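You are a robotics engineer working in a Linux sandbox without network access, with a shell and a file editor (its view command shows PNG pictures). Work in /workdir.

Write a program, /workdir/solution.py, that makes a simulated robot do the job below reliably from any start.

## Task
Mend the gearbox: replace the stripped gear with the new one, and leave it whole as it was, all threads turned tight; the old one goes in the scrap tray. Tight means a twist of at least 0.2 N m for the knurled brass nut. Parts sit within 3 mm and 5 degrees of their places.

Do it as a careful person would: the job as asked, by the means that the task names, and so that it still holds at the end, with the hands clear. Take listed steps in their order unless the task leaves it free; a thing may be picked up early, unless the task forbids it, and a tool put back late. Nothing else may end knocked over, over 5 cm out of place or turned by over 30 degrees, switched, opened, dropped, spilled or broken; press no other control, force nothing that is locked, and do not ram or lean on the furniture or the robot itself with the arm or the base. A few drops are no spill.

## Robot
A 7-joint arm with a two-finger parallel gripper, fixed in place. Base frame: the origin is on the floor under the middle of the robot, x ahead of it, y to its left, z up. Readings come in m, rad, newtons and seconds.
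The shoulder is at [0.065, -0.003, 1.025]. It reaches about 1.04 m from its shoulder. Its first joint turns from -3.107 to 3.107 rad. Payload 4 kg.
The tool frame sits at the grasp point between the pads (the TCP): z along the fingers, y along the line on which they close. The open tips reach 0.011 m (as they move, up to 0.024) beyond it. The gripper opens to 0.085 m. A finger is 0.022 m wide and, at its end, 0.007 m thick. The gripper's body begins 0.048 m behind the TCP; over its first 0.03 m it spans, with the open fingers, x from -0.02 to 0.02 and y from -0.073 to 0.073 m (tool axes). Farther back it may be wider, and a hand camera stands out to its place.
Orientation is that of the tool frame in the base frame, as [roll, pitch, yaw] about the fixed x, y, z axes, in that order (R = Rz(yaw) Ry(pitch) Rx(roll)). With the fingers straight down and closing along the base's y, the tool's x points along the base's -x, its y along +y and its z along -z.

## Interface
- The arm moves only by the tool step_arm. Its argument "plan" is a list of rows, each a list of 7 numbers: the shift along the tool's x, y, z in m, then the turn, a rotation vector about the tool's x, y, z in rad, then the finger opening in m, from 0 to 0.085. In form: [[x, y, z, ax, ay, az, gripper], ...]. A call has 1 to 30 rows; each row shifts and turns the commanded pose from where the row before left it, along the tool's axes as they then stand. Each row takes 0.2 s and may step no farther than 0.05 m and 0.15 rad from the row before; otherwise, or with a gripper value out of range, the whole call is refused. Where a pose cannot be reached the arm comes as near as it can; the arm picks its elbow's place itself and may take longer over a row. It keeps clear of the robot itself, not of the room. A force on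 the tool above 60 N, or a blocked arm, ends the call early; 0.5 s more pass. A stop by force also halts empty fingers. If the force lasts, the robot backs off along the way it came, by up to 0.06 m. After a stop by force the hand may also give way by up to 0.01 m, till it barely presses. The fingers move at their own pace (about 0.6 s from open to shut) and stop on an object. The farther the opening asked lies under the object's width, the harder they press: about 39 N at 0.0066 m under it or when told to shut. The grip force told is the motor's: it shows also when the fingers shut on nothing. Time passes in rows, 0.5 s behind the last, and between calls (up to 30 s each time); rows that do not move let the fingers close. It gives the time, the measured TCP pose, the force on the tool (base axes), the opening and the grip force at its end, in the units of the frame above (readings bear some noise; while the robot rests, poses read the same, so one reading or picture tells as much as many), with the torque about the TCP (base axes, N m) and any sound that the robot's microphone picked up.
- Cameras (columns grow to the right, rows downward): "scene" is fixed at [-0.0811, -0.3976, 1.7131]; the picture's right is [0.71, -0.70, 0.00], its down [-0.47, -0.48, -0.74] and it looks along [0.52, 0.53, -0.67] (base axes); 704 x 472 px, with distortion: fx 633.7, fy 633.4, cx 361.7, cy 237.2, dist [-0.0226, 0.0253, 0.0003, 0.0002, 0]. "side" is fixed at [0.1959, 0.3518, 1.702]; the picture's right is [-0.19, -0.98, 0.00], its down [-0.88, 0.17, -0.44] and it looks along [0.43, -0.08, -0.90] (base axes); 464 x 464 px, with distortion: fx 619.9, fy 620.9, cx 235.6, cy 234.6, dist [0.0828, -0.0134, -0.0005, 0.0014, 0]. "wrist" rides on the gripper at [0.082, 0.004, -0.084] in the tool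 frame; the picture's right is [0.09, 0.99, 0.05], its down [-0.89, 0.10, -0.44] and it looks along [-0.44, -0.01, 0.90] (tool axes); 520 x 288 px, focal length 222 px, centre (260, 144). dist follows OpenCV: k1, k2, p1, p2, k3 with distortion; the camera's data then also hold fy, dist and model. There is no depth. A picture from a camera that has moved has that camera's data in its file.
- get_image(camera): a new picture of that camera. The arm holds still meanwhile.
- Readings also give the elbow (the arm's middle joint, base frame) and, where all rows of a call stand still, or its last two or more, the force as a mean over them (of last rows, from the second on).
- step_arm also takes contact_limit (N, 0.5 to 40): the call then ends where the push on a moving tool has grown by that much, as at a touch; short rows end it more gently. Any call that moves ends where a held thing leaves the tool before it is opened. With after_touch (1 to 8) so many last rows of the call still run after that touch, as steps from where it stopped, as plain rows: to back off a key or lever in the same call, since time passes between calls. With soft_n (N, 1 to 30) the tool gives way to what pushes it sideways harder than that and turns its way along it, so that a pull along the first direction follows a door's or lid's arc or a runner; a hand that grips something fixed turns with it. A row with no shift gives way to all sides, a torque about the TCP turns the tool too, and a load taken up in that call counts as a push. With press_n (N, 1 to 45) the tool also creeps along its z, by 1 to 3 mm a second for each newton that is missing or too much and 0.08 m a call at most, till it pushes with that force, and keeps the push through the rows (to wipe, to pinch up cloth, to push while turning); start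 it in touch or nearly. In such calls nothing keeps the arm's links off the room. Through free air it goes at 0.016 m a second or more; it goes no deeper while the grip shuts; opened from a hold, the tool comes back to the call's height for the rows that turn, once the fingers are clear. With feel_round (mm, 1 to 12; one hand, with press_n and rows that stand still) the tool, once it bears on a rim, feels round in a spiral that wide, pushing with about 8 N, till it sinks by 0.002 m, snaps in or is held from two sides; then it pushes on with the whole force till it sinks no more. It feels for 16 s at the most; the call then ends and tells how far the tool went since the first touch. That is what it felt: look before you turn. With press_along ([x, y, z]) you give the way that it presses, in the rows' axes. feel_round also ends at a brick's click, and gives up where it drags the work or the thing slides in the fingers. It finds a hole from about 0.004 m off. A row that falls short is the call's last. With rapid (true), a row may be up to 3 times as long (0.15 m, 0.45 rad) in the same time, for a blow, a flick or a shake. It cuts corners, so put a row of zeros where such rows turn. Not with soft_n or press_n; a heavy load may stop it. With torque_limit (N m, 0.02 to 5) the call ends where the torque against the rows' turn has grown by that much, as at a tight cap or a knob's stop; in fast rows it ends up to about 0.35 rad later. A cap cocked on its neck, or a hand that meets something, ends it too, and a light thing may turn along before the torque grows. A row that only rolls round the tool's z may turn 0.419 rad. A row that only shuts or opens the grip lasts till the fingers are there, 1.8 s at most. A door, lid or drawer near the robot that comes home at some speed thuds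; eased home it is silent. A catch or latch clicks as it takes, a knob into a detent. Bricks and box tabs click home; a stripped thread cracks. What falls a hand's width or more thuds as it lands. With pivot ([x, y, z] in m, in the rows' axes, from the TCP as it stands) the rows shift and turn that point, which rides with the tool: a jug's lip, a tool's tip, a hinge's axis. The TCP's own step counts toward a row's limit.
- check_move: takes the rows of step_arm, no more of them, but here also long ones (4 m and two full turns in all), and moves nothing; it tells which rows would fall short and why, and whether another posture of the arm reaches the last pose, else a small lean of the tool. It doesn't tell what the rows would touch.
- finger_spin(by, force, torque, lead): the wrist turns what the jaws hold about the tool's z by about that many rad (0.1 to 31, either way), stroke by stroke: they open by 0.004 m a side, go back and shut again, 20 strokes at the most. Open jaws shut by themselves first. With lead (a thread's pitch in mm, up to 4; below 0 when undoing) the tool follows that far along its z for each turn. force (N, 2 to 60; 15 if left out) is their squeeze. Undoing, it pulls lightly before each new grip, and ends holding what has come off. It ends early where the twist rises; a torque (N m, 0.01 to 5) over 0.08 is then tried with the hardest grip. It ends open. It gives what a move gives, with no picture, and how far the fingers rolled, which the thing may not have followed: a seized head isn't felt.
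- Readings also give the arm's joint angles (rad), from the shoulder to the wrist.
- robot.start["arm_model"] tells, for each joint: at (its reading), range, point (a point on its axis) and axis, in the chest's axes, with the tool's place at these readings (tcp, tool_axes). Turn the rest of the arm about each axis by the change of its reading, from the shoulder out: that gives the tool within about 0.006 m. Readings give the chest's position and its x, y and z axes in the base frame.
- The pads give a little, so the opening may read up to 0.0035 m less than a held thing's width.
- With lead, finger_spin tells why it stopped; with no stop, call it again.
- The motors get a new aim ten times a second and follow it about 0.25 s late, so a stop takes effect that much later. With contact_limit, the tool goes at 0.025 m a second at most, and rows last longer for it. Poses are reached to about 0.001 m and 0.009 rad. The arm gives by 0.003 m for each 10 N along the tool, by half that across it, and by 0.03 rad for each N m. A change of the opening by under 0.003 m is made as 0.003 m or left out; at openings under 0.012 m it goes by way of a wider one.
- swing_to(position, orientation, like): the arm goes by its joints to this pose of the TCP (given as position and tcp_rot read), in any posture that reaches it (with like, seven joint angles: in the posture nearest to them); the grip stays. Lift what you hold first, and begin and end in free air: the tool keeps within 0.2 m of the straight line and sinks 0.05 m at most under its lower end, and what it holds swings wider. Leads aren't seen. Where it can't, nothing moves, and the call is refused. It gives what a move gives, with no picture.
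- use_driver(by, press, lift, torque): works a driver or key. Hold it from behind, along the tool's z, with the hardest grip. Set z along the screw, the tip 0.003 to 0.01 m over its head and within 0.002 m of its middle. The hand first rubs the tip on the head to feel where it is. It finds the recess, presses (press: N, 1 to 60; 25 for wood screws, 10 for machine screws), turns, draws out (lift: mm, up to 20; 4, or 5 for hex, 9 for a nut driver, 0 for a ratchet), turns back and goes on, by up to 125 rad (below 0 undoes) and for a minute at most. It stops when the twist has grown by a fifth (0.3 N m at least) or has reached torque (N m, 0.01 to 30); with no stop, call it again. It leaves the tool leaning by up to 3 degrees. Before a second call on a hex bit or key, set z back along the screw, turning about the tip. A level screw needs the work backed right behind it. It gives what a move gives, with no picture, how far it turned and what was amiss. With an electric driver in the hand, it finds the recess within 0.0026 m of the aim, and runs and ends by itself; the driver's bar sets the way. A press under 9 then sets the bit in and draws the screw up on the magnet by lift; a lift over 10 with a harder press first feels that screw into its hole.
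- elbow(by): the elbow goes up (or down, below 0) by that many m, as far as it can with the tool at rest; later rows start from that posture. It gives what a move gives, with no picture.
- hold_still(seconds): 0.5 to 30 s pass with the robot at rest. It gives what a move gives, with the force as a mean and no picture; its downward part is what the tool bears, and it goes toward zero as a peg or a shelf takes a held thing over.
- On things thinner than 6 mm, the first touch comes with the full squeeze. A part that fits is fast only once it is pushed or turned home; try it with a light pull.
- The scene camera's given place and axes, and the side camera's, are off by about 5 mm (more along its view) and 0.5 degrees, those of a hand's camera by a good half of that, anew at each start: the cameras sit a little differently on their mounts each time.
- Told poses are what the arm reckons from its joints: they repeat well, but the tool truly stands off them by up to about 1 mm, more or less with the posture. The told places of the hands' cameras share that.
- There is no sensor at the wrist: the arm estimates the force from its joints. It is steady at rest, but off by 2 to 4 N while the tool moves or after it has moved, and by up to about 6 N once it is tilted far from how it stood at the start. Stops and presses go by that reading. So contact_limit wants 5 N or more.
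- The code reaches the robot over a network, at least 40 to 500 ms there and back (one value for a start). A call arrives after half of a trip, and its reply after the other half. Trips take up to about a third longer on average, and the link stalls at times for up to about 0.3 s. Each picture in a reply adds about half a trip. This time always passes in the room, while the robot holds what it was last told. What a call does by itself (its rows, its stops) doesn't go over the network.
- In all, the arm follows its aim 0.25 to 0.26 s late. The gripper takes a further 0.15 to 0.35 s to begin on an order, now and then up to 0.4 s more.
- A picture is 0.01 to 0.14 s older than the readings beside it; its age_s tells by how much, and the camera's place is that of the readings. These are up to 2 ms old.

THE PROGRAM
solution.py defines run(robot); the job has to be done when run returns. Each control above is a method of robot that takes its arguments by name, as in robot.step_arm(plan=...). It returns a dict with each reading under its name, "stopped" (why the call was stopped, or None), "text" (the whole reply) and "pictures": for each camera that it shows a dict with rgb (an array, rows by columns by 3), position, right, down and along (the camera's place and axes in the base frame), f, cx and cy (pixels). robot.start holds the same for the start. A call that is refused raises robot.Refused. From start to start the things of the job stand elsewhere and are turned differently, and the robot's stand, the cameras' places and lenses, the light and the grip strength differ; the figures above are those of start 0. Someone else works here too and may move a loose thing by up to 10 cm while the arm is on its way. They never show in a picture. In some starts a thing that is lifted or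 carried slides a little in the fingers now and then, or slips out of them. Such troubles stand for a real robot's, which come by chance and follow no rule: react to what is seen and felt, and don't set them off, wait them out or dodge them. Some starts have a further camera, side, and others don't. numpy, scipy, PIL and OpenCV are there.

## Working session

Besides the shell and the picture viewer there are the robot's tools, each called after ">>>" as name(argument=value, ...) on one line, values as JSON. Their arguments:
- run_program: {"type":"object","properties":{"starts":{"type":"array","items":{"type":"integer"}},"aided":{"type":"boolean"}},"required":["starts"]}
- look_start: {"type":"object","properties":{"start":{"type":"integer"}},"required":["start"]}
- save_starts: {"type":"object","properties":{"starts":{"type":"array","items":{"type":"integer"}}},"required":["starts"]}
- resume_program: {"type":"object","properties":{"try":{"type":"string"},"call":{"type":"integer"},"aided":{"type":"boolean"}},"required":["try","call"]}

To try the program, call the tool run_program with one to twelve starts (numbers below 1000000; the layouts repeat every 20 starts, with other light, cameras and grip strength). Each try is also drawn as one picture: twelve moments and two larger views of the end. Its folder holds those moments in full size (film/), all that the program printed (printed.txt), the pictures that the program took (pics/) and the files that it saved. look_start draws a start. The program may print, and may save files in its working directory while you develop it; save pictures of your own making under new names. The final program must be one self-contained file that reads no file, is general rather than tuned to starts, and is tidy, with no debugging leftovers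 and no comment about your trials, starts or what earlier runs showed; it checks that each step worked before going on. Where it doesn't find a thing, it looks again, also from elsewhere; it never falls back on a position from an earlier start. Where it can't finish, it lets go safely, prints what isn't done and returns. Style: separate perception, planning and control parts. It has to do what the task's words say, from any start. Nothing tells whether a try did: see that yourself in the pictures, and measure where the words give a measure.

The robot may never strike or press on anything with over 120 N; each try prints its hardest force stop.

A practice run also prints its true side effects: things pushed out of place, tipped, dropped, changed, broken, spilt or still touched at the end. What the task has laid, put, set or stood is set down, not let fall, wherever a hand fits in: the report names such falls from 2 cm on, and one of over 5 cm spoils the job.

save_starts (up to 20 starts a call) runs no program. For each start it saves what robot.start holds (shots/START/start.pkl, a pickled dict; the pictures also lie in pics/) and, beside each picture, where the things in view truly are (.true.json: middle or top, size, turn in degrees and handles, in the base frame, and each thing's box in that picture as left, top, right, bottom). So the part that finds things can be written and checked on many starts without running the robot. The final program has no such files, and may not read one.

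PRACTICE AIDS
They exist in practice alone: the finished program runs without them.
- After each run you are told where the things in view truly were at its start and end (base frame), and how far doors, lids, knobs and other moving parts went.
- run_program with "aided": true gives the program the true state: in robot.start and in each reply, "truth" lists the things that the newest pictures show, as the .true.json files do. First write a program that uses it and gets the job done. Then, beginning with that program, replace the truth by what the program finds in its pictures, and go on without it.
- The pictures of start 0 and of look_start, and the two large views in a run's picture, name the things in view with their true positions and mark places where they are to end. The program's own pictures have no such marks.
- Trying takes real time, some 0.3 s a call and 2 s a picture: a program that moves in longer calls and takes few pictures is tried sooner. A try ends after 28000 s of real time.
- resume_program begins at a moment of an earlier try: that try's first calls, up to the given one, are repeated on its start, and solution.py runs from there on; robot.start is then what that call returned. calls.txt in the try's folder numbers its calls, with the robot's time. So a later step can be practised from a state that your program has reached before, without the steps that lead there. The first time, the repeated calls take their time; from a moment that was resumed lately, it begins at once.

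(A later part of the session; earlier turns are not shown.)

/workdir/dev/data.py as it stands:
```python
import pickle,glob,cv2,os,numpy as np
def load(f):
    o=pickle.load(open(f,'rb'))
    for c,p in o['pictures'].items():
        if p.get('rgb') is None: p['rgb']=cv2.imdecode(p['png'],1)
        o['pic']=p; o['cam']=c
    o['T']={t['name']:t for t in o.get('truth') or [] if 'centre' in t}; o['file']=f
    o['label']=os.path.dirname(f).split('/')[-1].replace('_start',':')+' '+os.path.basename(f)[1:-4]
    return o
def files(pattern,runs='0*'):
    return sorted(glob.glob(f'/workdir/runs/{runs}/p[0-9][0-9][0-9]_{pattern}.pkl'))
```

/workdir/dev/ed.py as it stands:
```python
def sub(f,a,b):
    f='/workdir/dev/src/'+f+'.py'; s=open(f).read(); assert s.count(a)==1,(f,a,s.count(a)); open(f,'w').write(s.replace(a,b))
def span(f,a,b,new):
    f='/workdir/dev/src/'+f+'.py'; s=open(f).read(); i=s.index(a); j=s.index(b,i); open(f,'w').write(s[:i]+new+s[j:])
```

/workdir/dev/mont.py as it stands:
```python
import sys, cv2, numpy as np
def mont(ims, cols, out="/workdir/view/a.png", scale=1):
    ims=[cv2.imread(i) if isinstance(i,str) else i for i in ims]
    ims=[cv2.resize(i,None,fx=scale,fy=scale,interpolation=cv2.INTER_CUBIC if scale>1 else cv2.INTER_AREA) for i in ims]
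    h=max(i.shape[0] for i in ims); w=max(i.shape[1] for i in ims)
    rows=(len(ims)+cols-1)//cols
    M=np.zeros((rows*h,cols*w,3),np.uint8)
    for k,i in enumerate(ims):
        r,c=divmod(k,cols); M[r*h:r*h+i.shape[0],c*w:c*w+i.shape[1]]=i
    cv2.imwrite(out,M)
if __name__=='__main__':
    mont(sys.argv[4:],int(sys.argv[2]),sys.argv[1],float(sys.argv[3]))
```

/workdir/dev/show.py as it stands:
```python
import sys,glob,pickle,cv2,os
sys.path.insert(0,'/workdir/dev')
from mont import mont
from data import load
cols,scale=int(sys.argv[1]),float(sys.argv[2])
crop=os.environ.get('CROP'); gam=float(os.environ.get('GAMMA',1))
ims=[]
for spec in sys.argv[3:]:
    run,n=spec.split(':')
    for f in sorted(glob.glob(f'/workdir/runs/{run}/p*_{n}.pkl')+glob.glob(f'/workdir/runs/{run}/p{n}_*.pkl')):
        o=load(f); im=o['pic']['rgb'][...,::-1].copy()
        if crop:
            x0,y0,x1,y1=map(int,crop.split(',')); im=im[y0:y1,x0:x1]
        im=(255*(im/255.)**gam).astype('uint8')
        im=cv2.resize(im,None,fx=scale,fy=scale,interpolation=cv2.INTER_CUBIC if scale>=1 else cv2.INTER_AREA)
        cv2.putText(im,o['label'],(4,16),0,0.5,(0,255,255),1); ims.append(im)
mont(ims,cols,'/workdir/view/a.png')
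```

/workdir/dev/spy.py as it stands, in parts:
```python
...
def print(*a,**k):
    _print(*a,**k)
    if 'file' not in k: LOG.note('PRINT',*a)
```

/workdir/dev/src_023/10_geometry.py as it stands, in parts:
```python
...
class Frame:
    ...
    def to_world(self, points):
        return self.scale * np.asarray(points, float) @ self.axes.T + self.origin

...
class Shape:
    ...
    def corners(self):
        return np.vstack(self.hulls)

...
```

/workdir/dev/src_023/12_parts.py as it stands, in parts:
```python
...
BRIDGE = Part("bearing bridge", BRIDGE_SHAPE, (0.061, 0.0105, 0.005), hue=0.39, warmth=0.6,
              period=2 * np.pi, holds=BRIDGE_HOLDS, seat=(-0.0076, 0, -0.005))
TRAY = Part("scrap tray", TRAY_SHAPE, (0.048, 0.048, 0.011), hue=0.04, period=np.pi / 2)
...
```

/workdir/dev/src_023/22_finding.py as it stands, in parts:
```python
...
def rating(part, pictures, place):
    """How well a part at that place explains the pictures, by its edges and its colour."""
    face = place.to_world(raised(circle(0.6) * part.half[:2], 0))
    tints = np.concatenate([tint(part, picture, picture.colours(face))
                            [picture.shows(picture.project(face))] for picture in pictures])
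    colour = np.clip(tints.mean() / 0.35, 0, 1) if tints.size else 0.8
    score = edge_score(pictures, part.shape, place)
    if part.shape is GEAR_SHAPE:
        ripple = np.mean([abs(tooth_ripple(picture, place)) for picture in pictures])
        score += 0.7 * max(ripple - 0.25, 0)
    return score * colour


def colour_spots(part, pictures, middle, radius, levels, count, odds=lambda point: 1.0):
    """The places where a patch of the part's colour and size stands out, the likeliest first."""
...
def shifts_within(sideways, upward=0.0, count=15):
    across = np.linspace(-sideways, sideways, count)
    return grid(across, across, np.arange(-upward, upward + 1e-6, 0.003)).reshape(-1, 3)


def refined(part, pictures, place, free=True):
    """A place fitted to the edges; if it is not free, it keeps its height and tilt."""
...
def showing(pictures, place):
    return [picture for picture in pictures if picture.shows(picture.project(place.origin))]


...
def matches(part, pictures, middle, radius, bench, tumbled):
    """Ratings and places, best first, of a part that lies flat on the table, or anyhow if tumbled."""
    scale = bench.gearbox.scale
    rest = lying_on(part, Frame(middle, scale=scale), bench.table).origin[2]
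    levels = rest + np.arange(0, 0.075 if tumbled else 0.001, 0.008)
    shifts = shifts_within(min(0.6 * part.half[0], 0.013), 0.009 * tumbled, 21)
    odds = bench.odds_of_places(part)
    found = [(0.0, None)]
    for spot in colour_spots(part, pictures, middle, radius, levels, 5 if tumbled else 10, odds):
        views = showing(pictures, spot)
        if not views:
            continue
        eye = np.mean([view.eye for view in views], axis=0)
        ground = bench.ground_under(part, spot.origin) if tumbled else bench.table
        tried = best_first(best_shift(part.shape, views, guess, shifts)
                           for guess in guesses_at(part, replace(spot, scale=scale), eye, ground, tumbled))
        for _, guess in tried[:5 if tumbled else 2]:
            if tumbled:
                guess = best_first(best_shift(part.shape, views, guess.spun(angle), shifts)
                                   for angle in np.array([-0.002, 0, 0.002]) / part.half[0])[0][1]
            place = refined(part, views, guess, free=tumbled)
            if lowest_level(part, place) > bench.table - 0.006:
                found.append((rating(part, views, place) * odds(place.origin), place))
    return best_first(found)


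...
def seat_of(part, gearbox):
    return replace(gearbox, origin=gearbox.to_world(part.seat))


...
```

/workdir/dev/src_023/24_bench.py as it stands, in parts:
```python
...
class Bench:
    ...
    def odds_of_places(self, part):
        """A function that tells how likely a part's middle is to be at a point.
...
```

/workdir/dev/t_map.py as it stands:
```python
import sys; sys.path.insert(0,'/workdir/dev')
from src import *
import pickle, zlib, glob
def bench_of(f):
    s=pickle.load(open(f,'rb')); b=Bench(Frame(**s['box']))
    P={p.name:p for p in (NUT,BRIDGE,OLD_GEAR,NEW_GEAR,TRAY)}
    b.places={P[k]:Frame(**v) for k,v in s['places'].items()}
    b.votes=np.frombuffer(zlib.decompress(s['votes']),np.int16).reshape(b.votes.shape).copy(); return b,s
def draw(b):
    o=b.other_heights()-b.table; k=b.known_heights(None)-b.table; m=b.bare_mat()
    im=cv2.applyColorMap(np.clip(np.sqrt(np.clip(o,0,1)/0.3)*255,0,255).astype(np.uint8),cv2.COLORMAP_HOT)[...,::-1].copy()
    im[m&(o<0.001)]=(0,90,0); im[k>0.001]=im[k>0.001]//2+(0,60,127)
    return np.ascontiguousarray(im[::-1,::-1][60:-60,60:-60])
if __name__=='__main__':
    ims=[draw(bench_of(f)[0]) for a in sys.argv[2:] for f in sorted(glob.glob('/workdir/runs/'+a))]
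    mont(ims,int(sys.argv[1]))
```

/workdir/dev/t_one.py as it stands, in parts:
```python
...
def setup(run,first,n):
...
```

>>> run_program(starts=[81,82,83,85,86,87,88,22,65,100,104,109], aided=true)

```text
start 81: the program ran to its end; ended at 1176 s after 575 calls; force stops 0; side effects: none; picture: runs/023_start81/film.png
truly, at the start (base frame, m): output gear middle [0.633, 0.218, 0.777], turned -93.0 degrees; new gear middle [0.628, 0.127, 0.744], turned -61.0 degrees; bearing bridge middle [0.636, 0.27, 0.793], turned -93.0 degrees; knurled brass nut middle [0.635, 0.263, 0.806], turned -93.0 degrees; stripped gear middle [0.635, 0.263, 0.777], turned -93.0 degrees; scrap tray top [0.616, -0.01, 0.738], turned -98.0 degrees
truly, at the end (base frame, m): output gear middle [0.633, 0.218, 0.777], turned -93.0 degrees; new gear middle [0.635, 0.262, 0.777], turned -63.0 degrees; bearing bridge middle [0.636, 0.27, 0.793], turned -92.0 degrees; knurled brass nut middle [0.635, 0.263, 0.806], turned 59.0 degrees; stripped gear middle [0.616, -0.01, 0.748], turned -93.0 degrees; scrap tray top [0.616, -0.01, 0.738], turned -98.0 degrees; knurled nut middle [0.5, -0.104, 0.741], turned -63.0 degrees; square pillar middle [0.708, -0.097, 0.801], turned -116.0 degrees; scrap tray middle [0.616, -0.01, 0.745], turned -98.0 degrees; red lamp middle [0.589, -0.148, 0.746], turned -103.0 degrees; pillar stand middle [0.708, -0.097, 0.744], turned -116.0 degrees; gate foot middle [0.618, -0.303, 0.753], turned -116.0 degrees
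Trying again: the brass nut is not between the pads.
Trying again: the bearing bridge is not between the pads.
Trying again: the brass nut has to be gripped anew, squarely.
Trying again: the brass nut has to be gripped anew, squarely.
Trying again: the brass nut is not between the pads.
Trying again: the brass nut has to be gripped anew, squarely.
Trying again: the brass nut has to be gripped anew, squarely.
Done: the gearbox is mended and the stripped gear lies in the tray.
real 874 cpu 96

start 82: the program ran to its end; ended at 1043 s after 407 calls; force stops 0; side effects: none; picture: runs/023_start82/film.png
truly, at the start (base frame, m): output gear middle [0.524, 0.186, 0.787], turned -85.0 degrees; new gear middle [0.47, 0.064, 0.754], turned 40.0 degrees; bearing bridge middle [0.52, 0.237, 0.803], turned -85.0 degrees; knurled brass nut middle [0.521, 0.23, 0.815], turned -85.0 degrees; stripped gear middle [0.521, 0.23, 0.787], turned -85.0 degrees; scrap tray top [0.645, 0.102, 0.748], turned -113.0 degrees
truly, at the end (base frame, m): output gear middle [0.524, 0.186, 0.787], turned -88.0 degrees; new gear middle [0.521, 0.23, 0.787], turned 34.0 degrees; bearing bridge middle [0.52, 0.238, 0.803], turned -85.0 degrees; knurled brass nut middle [0.521, 0.23, 0.815], turned -33.0 degrees; stripped gear middle [0.633, 0.108, 0.758], turned -178.0 degrees; scrap tray top [0.645, 0.102, 0.748], turned -113.0 degrees; leaflet middle [0.863, 0.154, 0.876], turned -80.0 degrees; scrap tray middle [0.645, 0.102, 0.755], turned -113.0 degrees; red lamp middle [0.535, -0.091, 0.756], turned -134.0 degrees; square pillar middle [0.617, -0.169, 0.811], turned -84.0 degrees; pillar stand middle [0.617, -0.169, 0.754], turned -84.0 degrees
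Trying again: the stripped gear is not between the pads.
Trying again: the new gear is not between the pads.
Done: the gearbox is mended and the stripped gear lies in the tray.
real 768 cpu 61

start 83: the program ran to its end; ended at 1208 s after 467 calls; force stops 0; side effects: none; picture: runs/023_start83/film.png
truly, at the start (base frame, m): output gear middle [0.622, 0.335, 0.782], turned -85.0 degrees; new gear middle [0.664, 0.196, 0.751], turned 97.0 degrees; bearing bridge middle [0.618, 0.385, 0.798], turned -85.0 degrees; knurled brass nut middle [0.618, 0.378, 0.811], turned 26.0 degrees; stripped gear middle [0.618, 0.378, 0.782], turned -85.0 degrees; scrap tray top [0.534, 0.348, 0.744], turned -84.0 degrees; scrap tray middle [0.534, 0.348, 0.751], turned -84.0 degrees
truly, at the end (base frame, m): output gear middle [0.622, 0.335, 0.782], turned -85.0 degrees; new gear middle [0.618, 0.378, 0.782], turned 96.0 degrees; bearing bridge middle [0.618, 0.385, 0.798], turned -84.0 degrees; knurled brass nut middle [0.618, 0.378, 0.81], turned 30.0 degrees; stripped gear middle [0.534, 0.347, 0.754], turned -86.0 degrees; scrap tray top [0.533, 0.347, 0.744], turned -84.0 degrees; scrap tray middle [0.533, 0.347, 0.751], turned -84.0 degrees
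Trying again: the bearing bridge is not between the pads.
Trying again: the bearing bridge is not between the pads.
Trying again: the brass nut has slid in the fingers.
Trying again: the brass nut has to be gripped anew, squarely.
Trying again: the brass nut has to be gripped anew, squarely.
Done: the gearbox is mended and the stripped gear lies in the tray.
real 830 cpu 74

start 85: the program ran to its end; ended at 809 s after 285 calls; force stops 0; side effects: none; picture: runs/023_start85/film.png
truly, at the start (base frame, m): output gear middle [0.685, 0.081, 0.777], turned -93.0 degrees; new gear middle [0.568, 0.038, 0.746], turned 123.0 degrees; bearing bridge middle [0.688, 0.129, 0.792], turned -93.0 degrees; knurled brass nut middle [0.688, 0.122, 0.804], turned -93.0 degrees; stripped gear middle [0.688, 0.122, 0.777], turned -93.0 degrees; scrap tray top [0.749, -0.04, 0.74], turned 39.0 degrees
truly, at the end (base frame, m): output gear middle [0.685, 0.081, 0.777], turned -93.0 degrees; new gear middle [0.688, 0.122, 0.777], turned 116.0 degrees; bearing bridge middle [0.688, 0.129, 0.792], turned -94.0 degrees; knurled brass nut middle [0.688, 0.122, 0.804], turned -104.0 degrees; stripped gear middle [0.75, -0.04, 0.75], turned -93.0 degrees; scrap tray top [0.749, -0.04, 0.74], turned 39.0 degrees; scrap tray middle [0.749, -0.04, 0.747], turned 39.0 degrees; square pillar middle [0.768, -0.249, 0.803], turned -37.0 degrees; red lamp middle [0.58, -0.24, 0.747], turned -110.0 degrees; pillar stand middle [0.768, -0.249, 0.746], turned -37.0 degrees; knurled nut middle [0.517, -0.229, 0.743], turned -108.0 degrees; leaflet middle [0.977, 0.092, 0.862], turned -89.0 degrees
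Done: the gearbox is mended and the stripped gear lies in the tray.
real 521 cpu 14

start 86: the program ran to its end; ended at 900 s after 393 calls; force stops 0; side effects: none; picture: runs/023_start86/film.png
truly, at the start (base frame, m): output gear middle [0.675, 0.163, 0.778], turned -90.0 degrees; new gear middle [0.793, 0.134, 0.746], turned 161.0 degrees; bearing bridge middle [0.675, 0.213, 0.794], turned -90.0 degrees; knurled brass nut middle [0.675, 0.206, 0.806], turned -178.0 degrees; stripped gear middle [0.675, 0.206, 0.778], turned -90.0 degrees; scrap tray top [0.704, 0.0, 0.74], turned -59.0 degrees; scrap tray middle [0.704, 0.0, 0.746], turned -59.0 degrees; knurled nut middle [0.571, -0.135, 0.743], turned -75.0 degrees
truly, at the end (base frame, m): output gear middle [0.675, 0.163, 0.778], turned -90.0 degrees; new gear middle [0.675, 0.206, 0.778], turned 135.0 degrees; bearing bridge middle [0.675, 0.213, 0.794], turned -90.0 degrees; knurled brass nut middle [0.675, 0.206, 0.806], turned -28.0 degrees; stripped gear middle [0.705, 0.002, 0.75], turned -90.0 degrees; scrap tray top [0.704, 0.0, 0.74], turned -59.0 degrees; scrap tray middle [0.704, 0.0, 0.746], turned -59.0 degrees; red lamp middle [0.64, -0.12, 0.749], turned -40.0 degrees; square pillar middle [0.797, -0.163, 0.803], turned -54.0 degrees; knurled nut middle [0.571, -0.135, 0.743], turned -75.0 degrees; pillar stand middle [0.797, -0.163, 0.746], turned -54.0 degrees
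Trying again: the new gear has to be gripped anew, squarely.
Trying again: the new gear has to be gripped anew, squarely.
Trying again: the bearing bridge is not between the pads.
Trying again: the brass nut is not between the pads.
Done: the gearbox is mended and the stripped gear lies in the tray.
real 658 cpu 55

start 87: the program ran to its end; ended at 820 s after 375 calls; force stops 0; side effects: gd worn was dropped, not set down; picture: runs/023_start87/film.png
truly, at the start (base frame, m): output gear middle [0.545, 0.275, 0.787], turned -86.0 degrees; new gear middle [0.464, 0.086, 0.756], turned 159.0 degrees; bearing bridge middle [0.542, 0.325, 0.803], turned -86.0 degrees; knurled brass nut middle [0.542, 0.317, 0.815], turned -86.0 degrees; stripped gear middle [0.542, 0.317, 0.787], turned -86.0 degrees; scrap tray top [0.58, 0.096, 0.75], turned -46.0 degrees; scrap tray middle [0.58, 0.096, 0.756], turned -46.0 degrees
truly, at the end (base frame, m): 
Trying again: the brass nut is not between the pads.
Trying again: the brass nut seems to have been moved.
Trying again: the stripped gear is not between the pads.
Stopped, as the stripped gear is nowhere to be seen. Not done: put the stripped gear in the tray; fit the new gear; put the bridge back; screw the nut tight; see that the stripped gear is still in the tray.
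real 722 cpu 149

start 88: the program ran to its end; ended at 1216 s after 545 calls; force stops 0; side effects: none; picture: runs/023_start88/film.png
truly, at the start (base frame, m): output gear middle [0.673, 0.167, 0.788], turned -92.0 degrees; new gear middle [0.602, -0.045, 0.757], turned 176.0 degrees; bearing bridge middle [0.675, 0.217, 0.803], turned -92.0 degrees; knurled brass nut middle [0.674, 0.209, 0.815], turned -92.0 degrees; stripped gear middle [0.674, 0.209, 0.788], turned -92.0 degrees; scrap tray top [0.7, 0.008, 0.751], turned -93.0 degrees
truly, at the end (base frame, m): output gear middle [0.673, 0.167, 0.788], turned -91.0 degrees; new gear middle [0.675, 0.209, 0.788], turned -76.0 degrees; bearing bridge middle [0.675, 0.216, 0.803], turned -92.0 degrees; knurled brass nut middle [0.674, 0.209, 0.815], turned -101.0 degrees; stripped gear middle [0.699, 0.008, 0.761], turned -85.0 degrees; scrap tray top [0.7, 0.007, 0.751], turned -93.0 degrees; square pillar middle [0.766, -0.129, 0.814], turned -137.0 degrees; scrap tray middle [0.7, 0.007, 0.758], turned -93.0 degrees; red lamp middle [0.623, -0.135, 0.759], turned -46.0 degrees; knurled nut middle [0.53, -0.131, 0.754], turned -85.0 degrees; pillar stand middle [0.766, -0.129, 0.757], turned -137.0 degrees; leaflet middle [1.001, 0.07, 0.883], turned -86.0 degrees
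Trying again: the new gear is not between the pads.
Trying again: the new gear is not between the pads.
Trying again: the bearing bridge seems to have been moved.
Trying again: the bearing bridge is not between the pads.
Trying again: the bearing bridge has to be gripped anew, squarely.
Trying again: the bearing bridge is not between the pads.
Trying again: the bearing bridge has to be gripped anew, squarely.
Trying again: the brass nut has slid in the fingers.
Done: the gearbox is mended and the stripped gear lies in the tray.
real 924 cpu 144

start 22: the program ran to its end; ended at 868 s after 287 calls; force stops 0; side effects: none; picture: runs/023_start22/film.png
truly, at the start (base frame, m): output gear middle [0.525, 0.186, 0.787], turned -85.0 degrees; new gear middle [0.47, 0.064, 0.754], turned 40.0 degrees; bearing bridge middle [0.52, 0.237, 0.803], turned -85.0 degrees; knurled brass nut middle [0.521, 0.229, 0.815], turned -85.0 degrees; stripped gear middle [0.521, 0.229, 0.787], turned -85.0 degrees; scrap tray top [0.645, 0.102, 0.748], turned -113.0 degrees; square pillar middle [0.617, -0.169, 0.811], turned -84.0 degrees; red lamp middle [0.535, -0.092, 0.756], turned -134.0 degrees; knurled nut middle [0.479, -0.195, 0.751], turned -32.0 degrees; pillar stand middle [0.617, -0.169, 0.754], turned -84.0 degrees; crossbar middle [0.439, -0.325, 0.754], turned -80.0 degrees; scrap tray middle [0.645, 0.102, 0.755], turned -113.0 degrees; gate foot middle [0.613, -0.377, 0.761], turned -86.0 degrees; lap clock middle [0.714, -0.341, 0.769], turned -67.0 degrees; clock stand middle [0.714, -0.341, 0.751], turned -67.0 degrees
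truly, at the end (base frame, m): output gear middle [0.525, 0.186, 0.787], turned -85.0 degrees; new gear middle [0.521, 0.229, 0.787], turned 35.0 degrees; bearing bridge middle [0.52, 0.237, 0.803], turned -85.0 degrees; knurled brass nut middle [0.521, 0.229, 0.815], turned -38.0 degrees; stripped gear middle [0.644, 0.102, 0.758], turned -85.0 degrees; scrap tray top [0.645, 0.102, 0.748], turned -113.0 degrees; scrap tray middle [0.645, 0.102, 0.755], turned -113.0 degrees; red lamp middle [0.535, -0.092, 0.756], turned -134.0 degrees; square pillar middle [0.617, -0.169, 0.811], turned -84.0 degrees; leaflet middle [0.863, 0.154, 0.876], turned -80.0 degrees; pillar stand middle [0.617, -0.169, 0.754], turned -84.0 degrees; knurled nut middle [0.479, -0.195, 0.751], turned -32.0 degrees
Trying again: the bearing bridge is not between the pads.
Done: the gearbox is mended and the stripped gear lies in the tray.
real 592 cpu 27

start 65: the program ran to its end; ended at 953 s after 454 calls; force stops 0; side effects: none; picture: runs/023_start65/film.png
truly, at the start (base frame, m): output gear middle [0.685, 0.081, 0.777], turned -93.0 degrees; new gear middle [0.568, 0.038, 0.746], turned 123.0 degrees; bearing bridge middle [0.688, 0.129, 0.792], turned -93.0 degrees; knurled brass nut middle [0.688, 0.122, 0.804], turned -93.0 degrees; stripped gear middle [0.688, 0.122, 0.777], turned -93.0 degrees; scrap tray top [0.749, -0.04, 0.74], turned 39.0 degrees; knurled nut middle [0.517, -0.229, 0.743], turned -108.0 degrees; red lamp middle [0.58, -0.24, 0.747], turned -110.0 degrees; scrap tray middle [0.749, -0.04, 0.747], turned 39.0 degrees
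truly, at the end (base frame, m): output gear middle [0.685, 0.08, 0.777], turned -96.0 degrees; new gear middle [0.687, 0.122, 0.777], turned 118.0 degrees; bearing bridge middle [0.688, 0.129, 0.792], turned -93.0 degrees; knurled brass nut middle [0.688, 0.122, 0.804], turned -101.0 degrees; stripped gear middle [0.75, -0.041, 0.75], turned -107.0 degrees; scrap tray top [0.749, -0.04, 0.74], turned 39.0 degrees; scrap tray middle [0.749, -0.04, 0.747], turned 39.0 degrees; square pillar middle [0.768, -0.249, 0.803], turned -37.0 degrees; red lamp middle [0.58, -0.24, 0.747], turned -110.0 degrees; pillar stand middle [0.768, -0.249, 0.746], turned -37.0 degrees; knurled nut middle [0.517, -0.229, 0.743], turned -108.0 degrees; leaflet middle [0.977, 0.092, 0.862], turned -89.0 degrees
Trying again: the bearing bridge is not between the pads.
Trying again: the stripped gear is not between the pads.
Trying again: the bearing bridge is not between the pads.
Trying again: the bearing bridge has slid in the fingers.
Trying again: the bearing bridge is not between the pads.
Trying again: the bearing bridge has to be gripped anew, squarely.
Done: the gearbox is mended and the stripped gear lies in the tray.
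real 769 cpu 91

start 100: the program ran to its end; ended at 595 s after 332 calls; force stops 0; side effects: none; picture: runs/023_start100/film.png
truly, at the start (base frame, m): output gear middle [0.556, 0.26, 0.78], turned -88.0 degrees; new gear middle [0.478, 0.107, 0.748], turned 82.0 degrees; bearing bridge middle [0.554, 0.311, 0.796], turned -88.0 degrees; knurled brass nut middle [0.554, 0.303, 0.81], turned 148.0 degrees; stripped gear middle [0.554, 0.303, 0.78], turned -88.0 degrees; scrap tray top [0.445, 0.222, 0.742], turned 143.0 degrees; scrap tray middle [0.445, 0.222, 0.749], turned 143.0 degrees
truly, at the end (base frame, m): output gear middle [0.556, 0.26, 0.78], turned -88.0 degrees; new gear middle [0.478, 0.107, 0.748], turned 82.0 degrees; bearing bridge middle [0.452, 0.4, 0.743], turned -88.0 degrees; knurled brass nut middle [0.661, 0.339, 0.748], turned -53.0 degrees; stripped gear middle [0.46, 0.223, 0.752], turned -157.0 degrees; scrap tray top [0.444, 0.22, 0.742], turned 144.0 degrees; scrap tray middle [0.444, 0.22, 0.749], turned 144.0 degrees; leaflet middle [0.831, 0.31, 0.872], turned -103.0 degrees
Trying again: the brass nut is not between the pads.
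Trying again: the stripped gear is not between the pads.
Stopped, as the scrap tray is nowhere to be seen. Not done: put the stripped gear in the tray; fit the new gear; put the bridge back; screw the nut tight; see that the stripped gear is still in the tray.
real 437 cpu 53

start 104: the program ran to its end; ended at 726 s after 268 calls; force stops 0; side effects: gd nut on the floor; picture: runs/023_start104/film.png
truly, at the start (base frame, m): output gear middle [0.648, 0.286, 0.776], turned -87.0 degrees; new gear middle [0.565, 0.056, 0.746], turned 67.0 degrees; bearing bridge middle [0.646, 0.334, 0.791], turned -87.0 degrees; knurled brass nut middle [0.646, 0.327, 0.803], turned 18.0 degrees; stripped gear middle [0.646, 0.327, 0.776], turned -87.0 degrees; scrap tray top [0.66, 0.162, 0.74], turned 168.0 degrees; scrap tray middle [0.66, 0.162, 0.747], turned 168.0 degrees
truly, at the end (base frame, m): 
Trying again: the brass nut is not between the pads.
Stopped, as the brass nut is nowhere to be seen. Not done: take off the nut and the bridge; put the stripped gear in the tray; fit the new gear; put the bridge back; screw the nut tight; see that the stripped gear is still in the tray.
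real 642 cpu 114

start 109: the program ran to its end; ended at 1118 s after 529 calls; force stops 0; side effects: none; picture: runs/023_start109/film.png
truly, at the start (base frame, m): output gear middle [0.581, 0.136, 0.784], turned -95.0 degrees; new gear middle [0.516, 0.103, 0.752], turned 109.0 degrees; bearing bridge middle [0.586, 0.186, 0.8], turned -95.0 degrees; knurled brass nut middle [0.585, 0.179, 0.813], turned -94.0 degrees; stripped gear middle [0.585, 0.179, 0.784], turned -95.0 degrees; scrap tray top [0.712, -0.067, 0.746], turned -106.0 degrees
truly, at the end (base frame, m): output gear middle [0.581, 0.136, 0.784], turned -95.0 degrees; new gear middle [0.585, 0.179, 0.784], turned 10.0 degrees; bearing bridge middle [0.586, 0.186, 0.8], turned -95.0 degrees; knurled brass nut middle [0.585, 0.179, 0.812], turned 175.0 degrees; stripped gear middle [0.709, -0.068, 0.756], turned -95.0 degrees; scrap tray top [0.712, -0.067, 0.746], turned -106.0 degrees; square pillar middle [0.644, -0.158, 0.809], turned -120.0 degrees; pillar stand middle [0.644, -0.158, 0.752], turned -120.0 degrees; scrap tray middle [0.712, -0.067, 0.753], turned -106.0 degrees; red lamp middle [0.514, -0.158, 0.753], turned -141.0 degrees; knurled nut middle [0.466, -0.233, 0.749], turned -70.0 degrees; leaflet middle [0.925, 0.045, 0.876], turned -98.0 degrees; lap clock middle [0.696, -0.36, 0.765], turned -93.0 degrees; clock stand middle [0.696, -0.36, 0.749], turned -93.0 degrees; gate foot middle [0.547, -0.384, 0.76], turned -87.0 degrees
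Trying again: the bearing bridge is not between the pads.
Trying again: the new gear is not between the pads.
Trying again: the new gear is not between the pads.
Done: the gearbox is mended and the stripped gear lies in the tray.
real 774 cpu 86
```

```bash
cd /workdir; for s in 87 100; do echo == $s; grep -n "best_match\|on_stud\|FORCED\|worth\|PIC" runs/023_start$s/log.txt | awk '/FORCED/{b=""} {b=b"\n"$0} END{print b}' | head -22 | cut -c1-150; done; grep "best_match scrap" runs/023_start100/log.txt | cut -c 40-; grep "new gear" runs/023_start86/log.txt | cut -c1-140
```

```text
== 87

221:  # FORCED DROP stripped gear ['cross', 'travel', 'scrap', 'bring']
230:195 PIC 34 look_at wrist 
233:198 PIC 35 look_at wrist 
234:  # best_match scrap tray {'tumbled': False} (0.6459, '[580.2 98.3 757.0 y48 t0]') 0.3s
237:201 PIC 36 look_at wrist 
240:204 PIC 37 look_at wrist 
243:207 PIC 38 look_at wrist 
244:  # on_stud stripped gear  None 0.0s
245:  # best_match stripped gear {'tumbled': False} (0.107, '[440.4 370.9 761.3 y0 t180]') 0.1s
246:  # best_match stripped gear {'tumbled': True} (0.1579, '[521.9 351.9 815.7 y-174 t111]') 5.5s
249:210 PIC 39 look_at wrist 
252:213 PIC 40 look_at wrist 
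255:216 PIC 41 look_at wrist 
256:  # best_match stripped gear {'tumbled': False} (0.2027, '[744.6 385.8 761.3 y0 t180]') 0.3s
257:  # best_match stripped gear {'tumbled': True} (0.5281, '[523.6 63.6 767.7 y-20 t142]') 6.1s
258:  # worth_a_look stripped gear  [[523.6, 63.6, 767.7], [697.1, 66.4, 759.6]] 6.4s
262:220 PIC 42 look_at wrist 
265:223 PIC 43 look_at wrist 
268:226 PIC 44 look_at wrist 
269:  # on_stud stripped gear  None 0.0s
270:  # best_match stripped gear {'tumbled': False} (0.133, '[616.8 38.5 761.3 y-0 t180]') 0.2s
== 100

168:  # FORCED DROP stripped gear ['cross', 'travel', 'scrap', 'bring']
177:151 PIC 28 look_at wrist 
180:154 PIC 29 look_at wrist 
181:  # best_match scrap tray {'tumbled': False} (0.7962, '[444.4 221.2 749.8 y54 t0]') 0.2s
182:  # best_match stripped gear {'tumbled': False} (0.0705, '[399.6 274.8 743.3 y0 t0]') 0.1s
185:157 PIC 30 look_at wrist 
188:160 PIC 31 look_at wrist 
193:165 PIC 32 look_at wrist 
194:  # best_match stripped gear {'tumbled': False} (0.1926, '[402.4 305.3 754.1 y0 t180]') 0.1s
195:  # best_match stripped gear {'tumbled': True} (0.906, '[404.1 305.2 754.9 y150 t144]') 7.4s
199:169 PIC 33 look_at wrist 
202:172 PIC 34 look_at wrist 
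205:175 PIC 35 look_at wrist 
206:  # best_match stripped gear {'tumbled': False} (0.3397, '[402.8 305.0 754.1 y-0 t180]') 0.1s
207:  # best_match stripped gear {'tumbled': True} (1.125, '[404.3 305.3 755.2 y149 t144]') 7.7s
218:185 PIC 36 track wrist stripped[0.407, 0.306, 0.752]y-149t144
222:188 PIC 37 shift_of_load wrist stripped[0.407, 0.305, 0.752]y-148t144
230:194 PIC 38 track wrist stripped[0.449, 0.221, 0.792]y-132t114
241:204 PIC 39 look_at wrist 
244:207 PIC 40 look_at wrist 
245:  # best_match scrap tray {'tumbled': False} (0.4969, '[435.0 227.7 749.8 y53 t0]') 0.2s
alse} (0.7793, '[448.2 222.8 749.8 y53 t0]') 2.3s
alse} (0.7921, '[446.1 222.1 749.8 y53 t0]') 0.2s
alse} (0.7962, '[444.4 221.2 749.8 y54 t0]') 0.2s
alse} (0.4969, '[435.0 227.7 749.8 y53 t0]') 0.2s
alse} (0.3539, '[430.2 233.6 749.8 y54 t0]') 0.5s
alse} (0.4502, '[433.5 229.1 749.8 y55 t0]') 0.2s
alse} (0.4724, '[435.6 227.7 749.8 y54 t0]') 0.7s
alse} (0.3994, '[432.3 230.4 749.8 y51 t0]') 0.2s
alse} (0.4403, '[438.3 227.5 749.8 y55 t0]') 2.9s
alse} (0.427, '[433.9 228.6 749.8 y54 t0]') 0.3s
alse} (0.5122, '[437.8 228.3 749.8 y54 t0]') 2.1s
alse} (0.4687, '[434.3 228.8 749.8 y55 t0]') 0.2s
  # best_match new gear {'tumbled': False} (0.9314, '[792.8 132.7 740.5 y-4 t0]') 0.5s
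  # === BRING new gear fit
  # best_match new gear {'tumbled': False} (1.0804, '[793.0 133.4 740.5 y-5 t0]') 0.2s
  # grasp new gear  ('[792.4 132.3 771.7 y60 t170]', 'G[-4.2 -0.0 30.9 y65 t170]') 0.2s
  # tracked new gear  [792.9 133.1 740.5 y-5 t0] 0.0s
  # shift_in_hand new gear  0.0003 0.0s
  # PRINT Trying again: the new gear has to be gripped anew, squarely.
  # FORCED DROP new gear ['cross', 'travel', 'park', 'free_hand']
  # best_match new gear {'tumbled': False} (0.883, '[819.4 112.4 740.5 y8 t0]') 0.4s
  # best_match new gear {'tumbled': True} (0.8883, '[818.9 112.7 741.0 y8 t1]') 7.9s
  # best_match new gear {'tumbled': False} (0.9778, '[819.1 112.8 740.5 y8 t0]') 0.4s
  # best_match new gear {'tumbled': True} (1.0023, '[819.1 112.7 740.5 y-7 t1]') 7.6s
  # grasp new gear  ('[817.7 110.4 772.5 y60 t160]', 'G[-8.3 0.0 31.0 y54 t160]') 0.2s
  # tracked new gear  [818.8 112.4 740.5 y8 t0] 0.0s
  # shift_in_hand new gear  0.0005 0.0s
  # PRINT Trying again: the new gear has to be gripped anew, squarely.
  # best_match new gear {'tumbled': False} (1.2738, '[575.0 124.2 740.5 y-7 t0]') 0.2s
  # grasp new gear  ('[575.0 124.2 770.2 y90 t180]', 'G[0.0 0.0 29.6 y97 t180]') 0.2s
  # tracked new gear  [575.1 124.0 740.5 y-7 t0] 0.0s
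  # shift_in_hand new gear  0.0 0.0s
  # shift_in_hand new gear  -0.0 0.0s
  # on_stud new gear  [674.6 205.3 772.2 y-90 t0] 0.0s
```

```bash
cd /workdir; python3 dev/show.py 3 0.8 023_start100:038 023_start100:039 023_start100:040 023_start87:034 023_start87:040 023_start87:042; sed -n '224,240p' runs/023_start100/log.txt | cut -c1-170; python3 - <<'E'
import sys; sys.path.insert(0,'/workdir/dev')
from data import *
for f in glob.glob('runs/023_start87/p04[0-4]*')+glob.glob('runs/023_start100/p039*'): print([(k,t['centre'],t['tilt']) for k,t in load(f)['T'].items() if k in('stripped gear','scrap tray')])
E
```

```text
189 422.5  feel_to<lift_free {'contact_limit': 25} [0.4072, 0.3067, 0.7792] [-3.14, 0.523, 0.077] F [0.5, 1.3, -2.1] M 0.22 w 0.0497 42.8   
  # scrapping  [439.1 221.0 779.6 y2 t180] 0.0s
190 423.7  rise<travel  [0.4068, 0.3055, 0.8164] [-3.14, 0.523, 0.077] F [-0.6, 0.9, -3.4] M 0.19 w 0.0497 43.3   
191 425.2  cross<travel  [0.4389, 0.221, 0.8166] [-3.138, -0.002, 0.033] F [-1.3, 2.8, -1.1] M -0.01 w 0.0497 43.3   
192 426.4 swing_to swing<cross  [0.4389, 0.221, 0.8161] [-3.14, 0.002, 0.033] F [-0.2, 1.9, -1.2] M -0.07 w 0.0497 42.6   
193 427.3  travel<scrap  [0.4387, 0.2213, 0.8096] [-3.14, 0.003, 0.033] F [0.5, 1.7, -1.2] M -0.04 w 0.0497 43.2   
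194 PIC 38 track wrist stripped[0.449, 0.221, 0.792]y-132t114
  # tracked scrap tray  [446.6 220.3 749.8 y54 t0] 0.0s
195 431.6  lower_to<scrap {'contact_limit': 6} [0.439, 0.2212, 0.7819] [-3.14, 0.003, 0.033] F [0.5, 2.0, 2.8] M 0.2 w 0.0497 42.9  stopped in row 17: TOUCH 
196 432.9  set_fingers<let_go  [0.439, 0.2212, 0.7819] [-3.14, 0.002, 0.033] F [0.7, 2.1, 2.5] M 0.18 w 0.0619 0.0   
197 434.4  let_go<release  [0.439, 0.2214, 0.8066] [-3.14, 0.002, 0.033] F [0.3, 0.4, -2.0] M 0.02 w 0.0619 0.0   
198 435.3  rise<travel  [0.4387, 0.2211, 0.8157] [-3.14, 0.002, 0.033] F [0.0, 0.8, -2.3] M -0.01 w 0.0619 0.1   
199 436.6  set_fingers<travel  [0.4388, 0.2211, 0.8159] [-3.14, 0.002, 0.033] F [-0.1, 0.9, -2.3] M -0.01 w 0.0851 0.1   
200 438.5  cross<travel  [0.4549, 0.2043, 0.843] [3.138, 0.0, 0.818] F [0.8, 1.7, -0.5] M -0.08 w 0.0851 0.0   
201 439.9 swing_to swing<cross  [0.4543, 0.2043, 0.8423] [3.138, 0.0, 0.815] F [0.7, 1.6, 0.2] M -0.06 w 0.0851 0.1   
202 441.8  cross<travel  [0.4693, 0.1869, 0.8699] [-3.141, 0.003, 1.604] F [0.6, 1.4, -1.3] M -0.01 w 0.0851 0.0   
203 443.2 swing_to swing<cross  [0.4694, 0.187, 0.8696] [3.141, 0.003, 1.6] F [0.8, 1.7, -0.3] M 0.14 w 0.0851 0.1   
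[]
[]
[]
[]
[]
[('stripped gear', [0.46, 0.223, 0.752], 180), ('scrap tray', [0.444, 0.22, 0.749], 0)]
```

View /workdir/view/a.png

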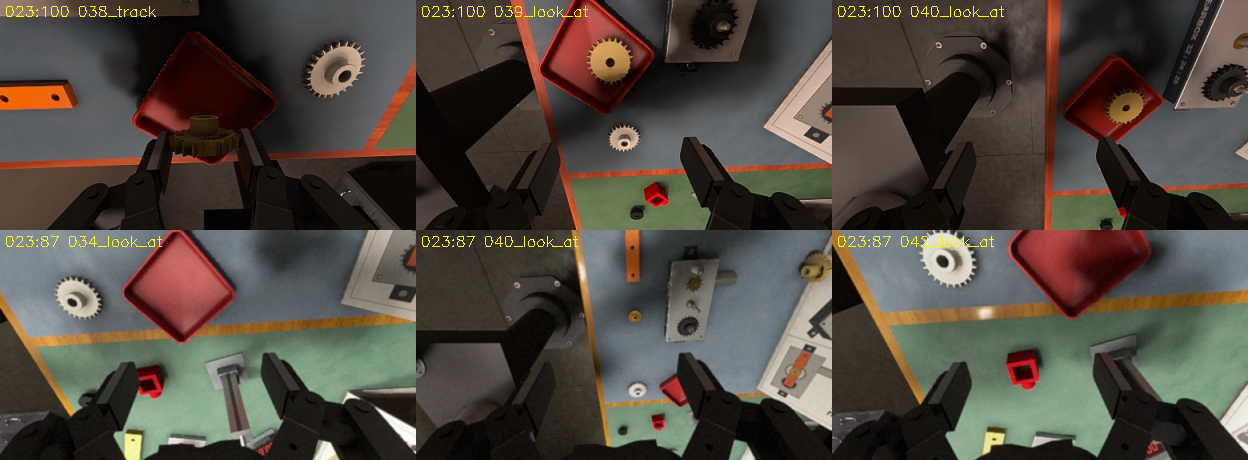

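```bash
cd /workdir; grep -n "best_match stri\|worth" runs/023_start87/log.txt | tail -26 | cut -c1-150; python3 - <<'E'
import sys; sys.path.insert(0,'/workdir/dev')
from data import *
for f in sorted(glob.glob('runs/023_start87/p0[4-9]*')):
    t=load(f)['T'].get('stripped gear')
    if t: print(f[-18:],t['centre'],t['tilt'])
E
python3 dev/show.py 5 0.45 023_start87:survey
```

```text
256:  # best_match stripped gear {'tumbled': False} (0.2027, '[744.6 385.8 761.3 y0 t180]') 0.3s
257:  # best_match stripped gear {'tumbled': True} (0.5281, '[523.6 63.6 767.7 y-20 t142]') 6.1s
258:  # worth_a_look stripped gear  [[523.6, 63.6, 767.7], [697.1, 66.4, 759.6]] 6.4s
270:  # best_match stripped gear {'tumbled': False} (0.133, '[616.8 38.5 761.3 y-0 t180]') 0.2s
271:  # best_match stripped gear {'tumbled': True} (0.4448, '[399.0 -35.4 768.9 y6 t68]') 8.1s
285:  # best_match stripped gear {'tumbled': False} (0.0751, '[797.8 53.0 761.3 y0 t180]') 0.2s
286:  # best_match stripped gear {'tumbled': True} (0.5035, '[766.6 69.3 769.8 y-1 t61]') 8.8s
298:  # best_match stripped gear {'tumbled': False} (0.0698, '[656.6 36.9 750.5 y-0 t0]') 0.2s
299:  # best_match stripped gear {'tumbled': True} (0.3216, '[774.9 68.9 767.7 y-1 t60]') 6.2s
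311:  # best_match stripped gear {'tumbled': False} (0.0997, '[822.5 168.3 761.3 y-0 t180]') 0.2s
312:  # best_match stripped gear {'tumbled': True} (0.3982, '[784.5 59.9 774.3 y15 t121]') 8.3s
313:  # worth_a_look stripped gear  [[784.5, 59.9, 774.3], [555.0, 58.4, 768.5]] 8.5s
325:  # best_match stripped gear {'tumbled': False} (0.0516, '[803.8 46.1 750.5 y0 t0]') 0.1s
326:  # best_match stripped gear {'tumbled': True} (0.2831, '[732.9 62.4 761.2 y5 t61]') 6.5s
338:  # best_match stripped gear {'tumbled': False} (0.0886, '[620.7 45.3 761.3 y0 t180]') 0.1s
339:  # best_match stripped gear {'tumbled': True} (0.4873, '[659.9 61.2 769.9 y4 t61]') 6.9s
370:  # best_match stripped gear {'tumbled': False} (0.2326, '[753.8 371.4 761.3 y0 t180]') 0.6s
371:  # best_match stripped gear {'tumbled': True} (0.4201, '[752.1 378.0 771.5 y-91 t96]') 10.6s
372:  # worth_a_look stripped gear  [[752.1, 378.0, 771.5]] 11.2s
387:  # best_match stripped gear {'tumbled': False} (0.1368, '[764.7 374.5 750.5 y0 t0]') 0.1s
388:  # best_match stripped gear {'tumbled': True} (0.487, '[752.7 377.3 767.8 y-77 t91]') 5.9s
423:  # best_match stripped gear {'tumbled': False} (0.1037, '[437.6 461.7 750.5 y0 t0]') 0.5s
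424:  # best_match stripped gear {'tumbled': True} (0.5184, '[754.8 55.9 765.8 y3 t88]') 13.7s
425:  # worth_a_look stripped gear  [[754.8, 55.9, 765.8]] 14.2s
440:  # best_match stripped gear {'tumbled': False} (0.0657, '[651.5 42.3 761.3 y-0 t180]') 0.1s
441:  # best_match stripped gear {'tumbled': True} (0.3448, '[783.9 57.8 772.4 y14 t118]') 6.9s
```

View /workdir/view/a.png

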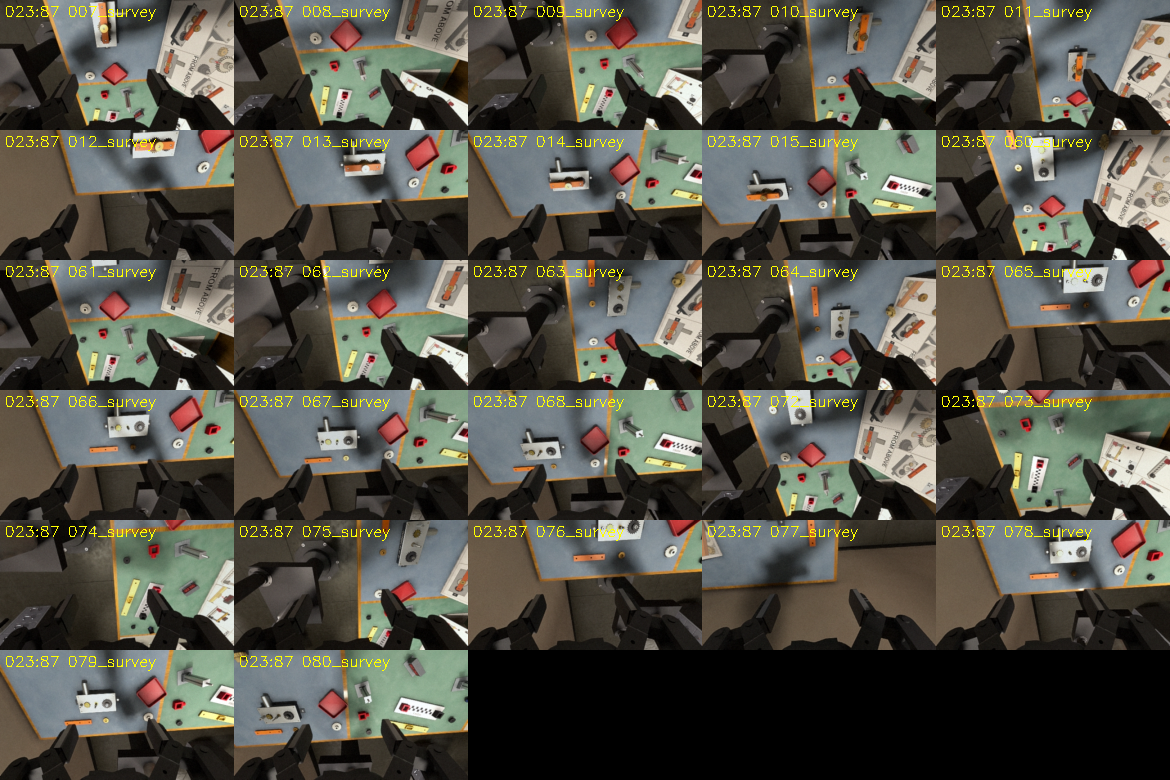

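```bash
cd /workdir/dev && python3 - <<'E'
from ed import *
sub('22_finding','score += 0.7 * max(ripple - 0.25, 0)','score += 0.7 * (ripple - 0.17)')
sub('22_finding','''    shifts = shifts_within(min(0.6 * part.half[0], 0.013), 0.009 * tumbled, 21)
    odds = bench.odds_of_places(part)
    found = [(0.0, None)]
    for spot in colour_spots(part, pictures, middle, radius, levels, 5 if tumbled else 10, odds):
''','''    shifts = (shifts_within(0.03, count=31) if part is TRAY
              else shifts_within(min(0.6 * part.half[0], 0.013), 0.009 * tumbled, 21))
    odds = bench.odds_of_places(part)
    spots = colour_spots(part, pictures, middle, radius, levels, 5 if tumbled else 10, odds)
    if part in bench.places:
        spots.append(bench.places[part])
    found = [(0.0, None)]
    for spot in spots:
''')
E
cat > t_all.py <<'E'
# flat matches and on_stud on all close looks; prints the weak or wrong ones
import sys; sys.path.insert(0,'/workdir/dev')
from t_one import *
import re
from multiprocessing import Pool
P={p.name:p for p in NAMES}; jobs=[]
for run in sorted(glob.glob('/workdir/runs/'+sys.argv[1])):
    if not glob.glob(run+'/state*'): continue
    pics=[]; fresh=True; began=False
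    for l in open(run+'/log.txt'):
        began|='=== BRING' in l
        if ' PIC ' in l:
            if not fresh or 'look_at' not in l: pics=[]
            fresh='look_at' in l; pics.append(int(l.split()[2]))
        elif l.startswith('  #'):
            m=re.match(r"  # (best_match|on_stud) (\w+ \w+)",l)
            if m and fresh and began: jobs.append((run[14:],m.group(1),m.group(2),list(pics)))
            fresh=False
def job(j):
    run,kind,name,pics=j; part=P[name]; b,V,mid,rad,O=setup(run,pics[0],len(pics))
    T=[o['T'][NAMES[part]] for o in O if NAMES[part] in o['T']]; T=T and T[-1]
    def err(p): return 1e3*np.linalg.norm(p.to_world([0,0,(part.shape.corners[:,2].min()+part.shape.corners[:,2].max())/2])-T['centre']) if p and T else 999
    if kind=='on_stud':
        s=seat_of(part,b.gearbox); W=showing(V,s)
        if len(W)<2: return None
        return ('stud' if err(s)<4 else 'empty',name,rating(part,W,refined(part,W,s,free=False)),0,run,pics[0])
    if not T or 3<T['tilt']<177: return None
    s,p=matches(part,V,mid,0.13,b,False)[0]
    return ('flat',name,s,err(p)+(500 if p and part is not BRIDGE and abs(np.degrees(p.tilt)-T['tilt'])>30 else 0),run,pics[0])
with Pool(2) as pool: R=[r for r in pool.map(job,jobs,4) if r]
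for key in sorted({r[:2] for r in R}):
    G=sorted([r for r in R if r[:2]==key],key=lambda r:r[2]); 
    print(key,len(G),np.percentile([r[2] for r in G],[0,10,50,100]),'err max %.1f'%max(r[3] for r in G))
    for r in (G[-3:] if key[0]=='empty' else [r for r in G if r in G[:2] or r[3]>5]): print('     %.2f e%.0f %s:%d'%r[2:])
E
cd ..; time python3 dev/t_all.py '02[023]*'
```

```text
('empty', 'bearing bridge') 12 [-0.    0.    0.01  0.74] err max 0.0
     0.04 e0 023_start65:19
     0.71 e0 022_start80:71
     0.74 e0 023_start81:74
('empty', 'brass nut') 18 [0.02 0.05 0.11 0.39] err max 0.0
     0.32 e0 022_start80:87
     0.37 e0 023_start86:67
     0.39 e0 020_start61:16
('empty', 'new gear') 7 [-0.09 -0.08  0.03  0.64] err max 0.0
     0.42 e0 022_start84:49
     0.63 e0 023_start81:62
     0.64 e0 022_start80:63
('empty', 'stripped gear') 7 [0.   0.   0.   0.03] err max 0.0
     0.01 e0 020_start61:28
     0.02 e0 020_start61:34
     0.03 e0 020_start61:31
('flat', 'bearing bridge') 101 [0.05 0.25 1.06 1.16] err max 1097.3
     0.05 e1097 020_start68:29
     0.05 e1015 020_start68:23
     0.07 e1095 020_start68:26
     0.11 e301 022_start85:78
     0.16 e196 022_start85:75
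     0.17 e153 022_start85:72
     0.17 e190 022_start85:87
     0.18 e131 022_start88:31
     0.21 e387 022_start88:52
     0.23 e239 022_start88:64
     0.25 e188 023_start88:56
     0.32 e55 022_start85:84
     0.33 e45 022_start61:87
     0.35 e42 022_start88:49
     0.37 e42 023_start88:52
     0.39 e26 022_start85:63
     0.46 e57 023_start88:58
     0.48 e42 023_start88:54
('flat', 'brass nut') 70 [0.55 0.87 1.05 1.13] err max 500.9
     0.55 e1 023_start87:20
     0.65 e1 023_start87:16
     0.89 e501 023_start81:93
('flat', 'new gear') 46 [0.06 0.92 1.04 1.38] err max 188.1
     0.06 e188 020_start67:36
     0.21 e13 023_start82:50
('flat', 'scrap tray') 135 [0.58 0.71 0.77 0.87] err max 5.4
     0.58 e3 020_start67:72
     0.60 e3 020_start67:26
     0.69 e5 020_start67:28
('flat', 'stripped gear') 64 [0.   0.17 0.8  1.19] err max 999.0
     0.00 e999 022_start87:63
     0.02 e833 022_start87:84
     0.04 e830 022_start87:39
     0.07 e801 022_start87:66
     0.11 e766 022_start87:60
     0.12 e35 022_start87:48
     0.17 e537 022_start87:36
     0.18 e537 022_start87:81
     0.19 e533 022_start87:78
     0.23 e533 022_start87:45
     0.25 e537 022_start87:42
     0.28 e532 022_start87:30
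     0.61 e6 023_start82:83
     0.65 e5 023_start82:43
     0.81 e5 022_start61:75
     0.82 e6 023_start88:27
     0.83 e5 020_start67:74
     0.83 e6 023_start88:108
     0.86 e5 022_start61:121
     0.87 e5 020_start67:31
('stud', 'bearing bridge') 22 [0.66 0.71 0.76 0.8 ] err max 0.0
     0.66 e0 020_start67:54
     0.71 e0 020_start66:66
('stud', 'brass nut') 21 [0.6  0.64 0.67 0.8 ] err max 0.0
     0.60 e0 023_start83:91
     0.63 e0 023_start86:71
('stud', 'new gear') 23 [0.43 0.47 0.53 0.66] err max 0.0
     0.43 e0 022_start89:46
     0.45 e0 023_start109:72
('stud', 'stripped gear') 3 [0.43 0.43 0.45 0.46] err max 0.0
     0.43 e0 023_start65:30
     0.45 e0 022_start87:27
real	1m34.582s
user	3m1.547s
sys	0m1.152s
```

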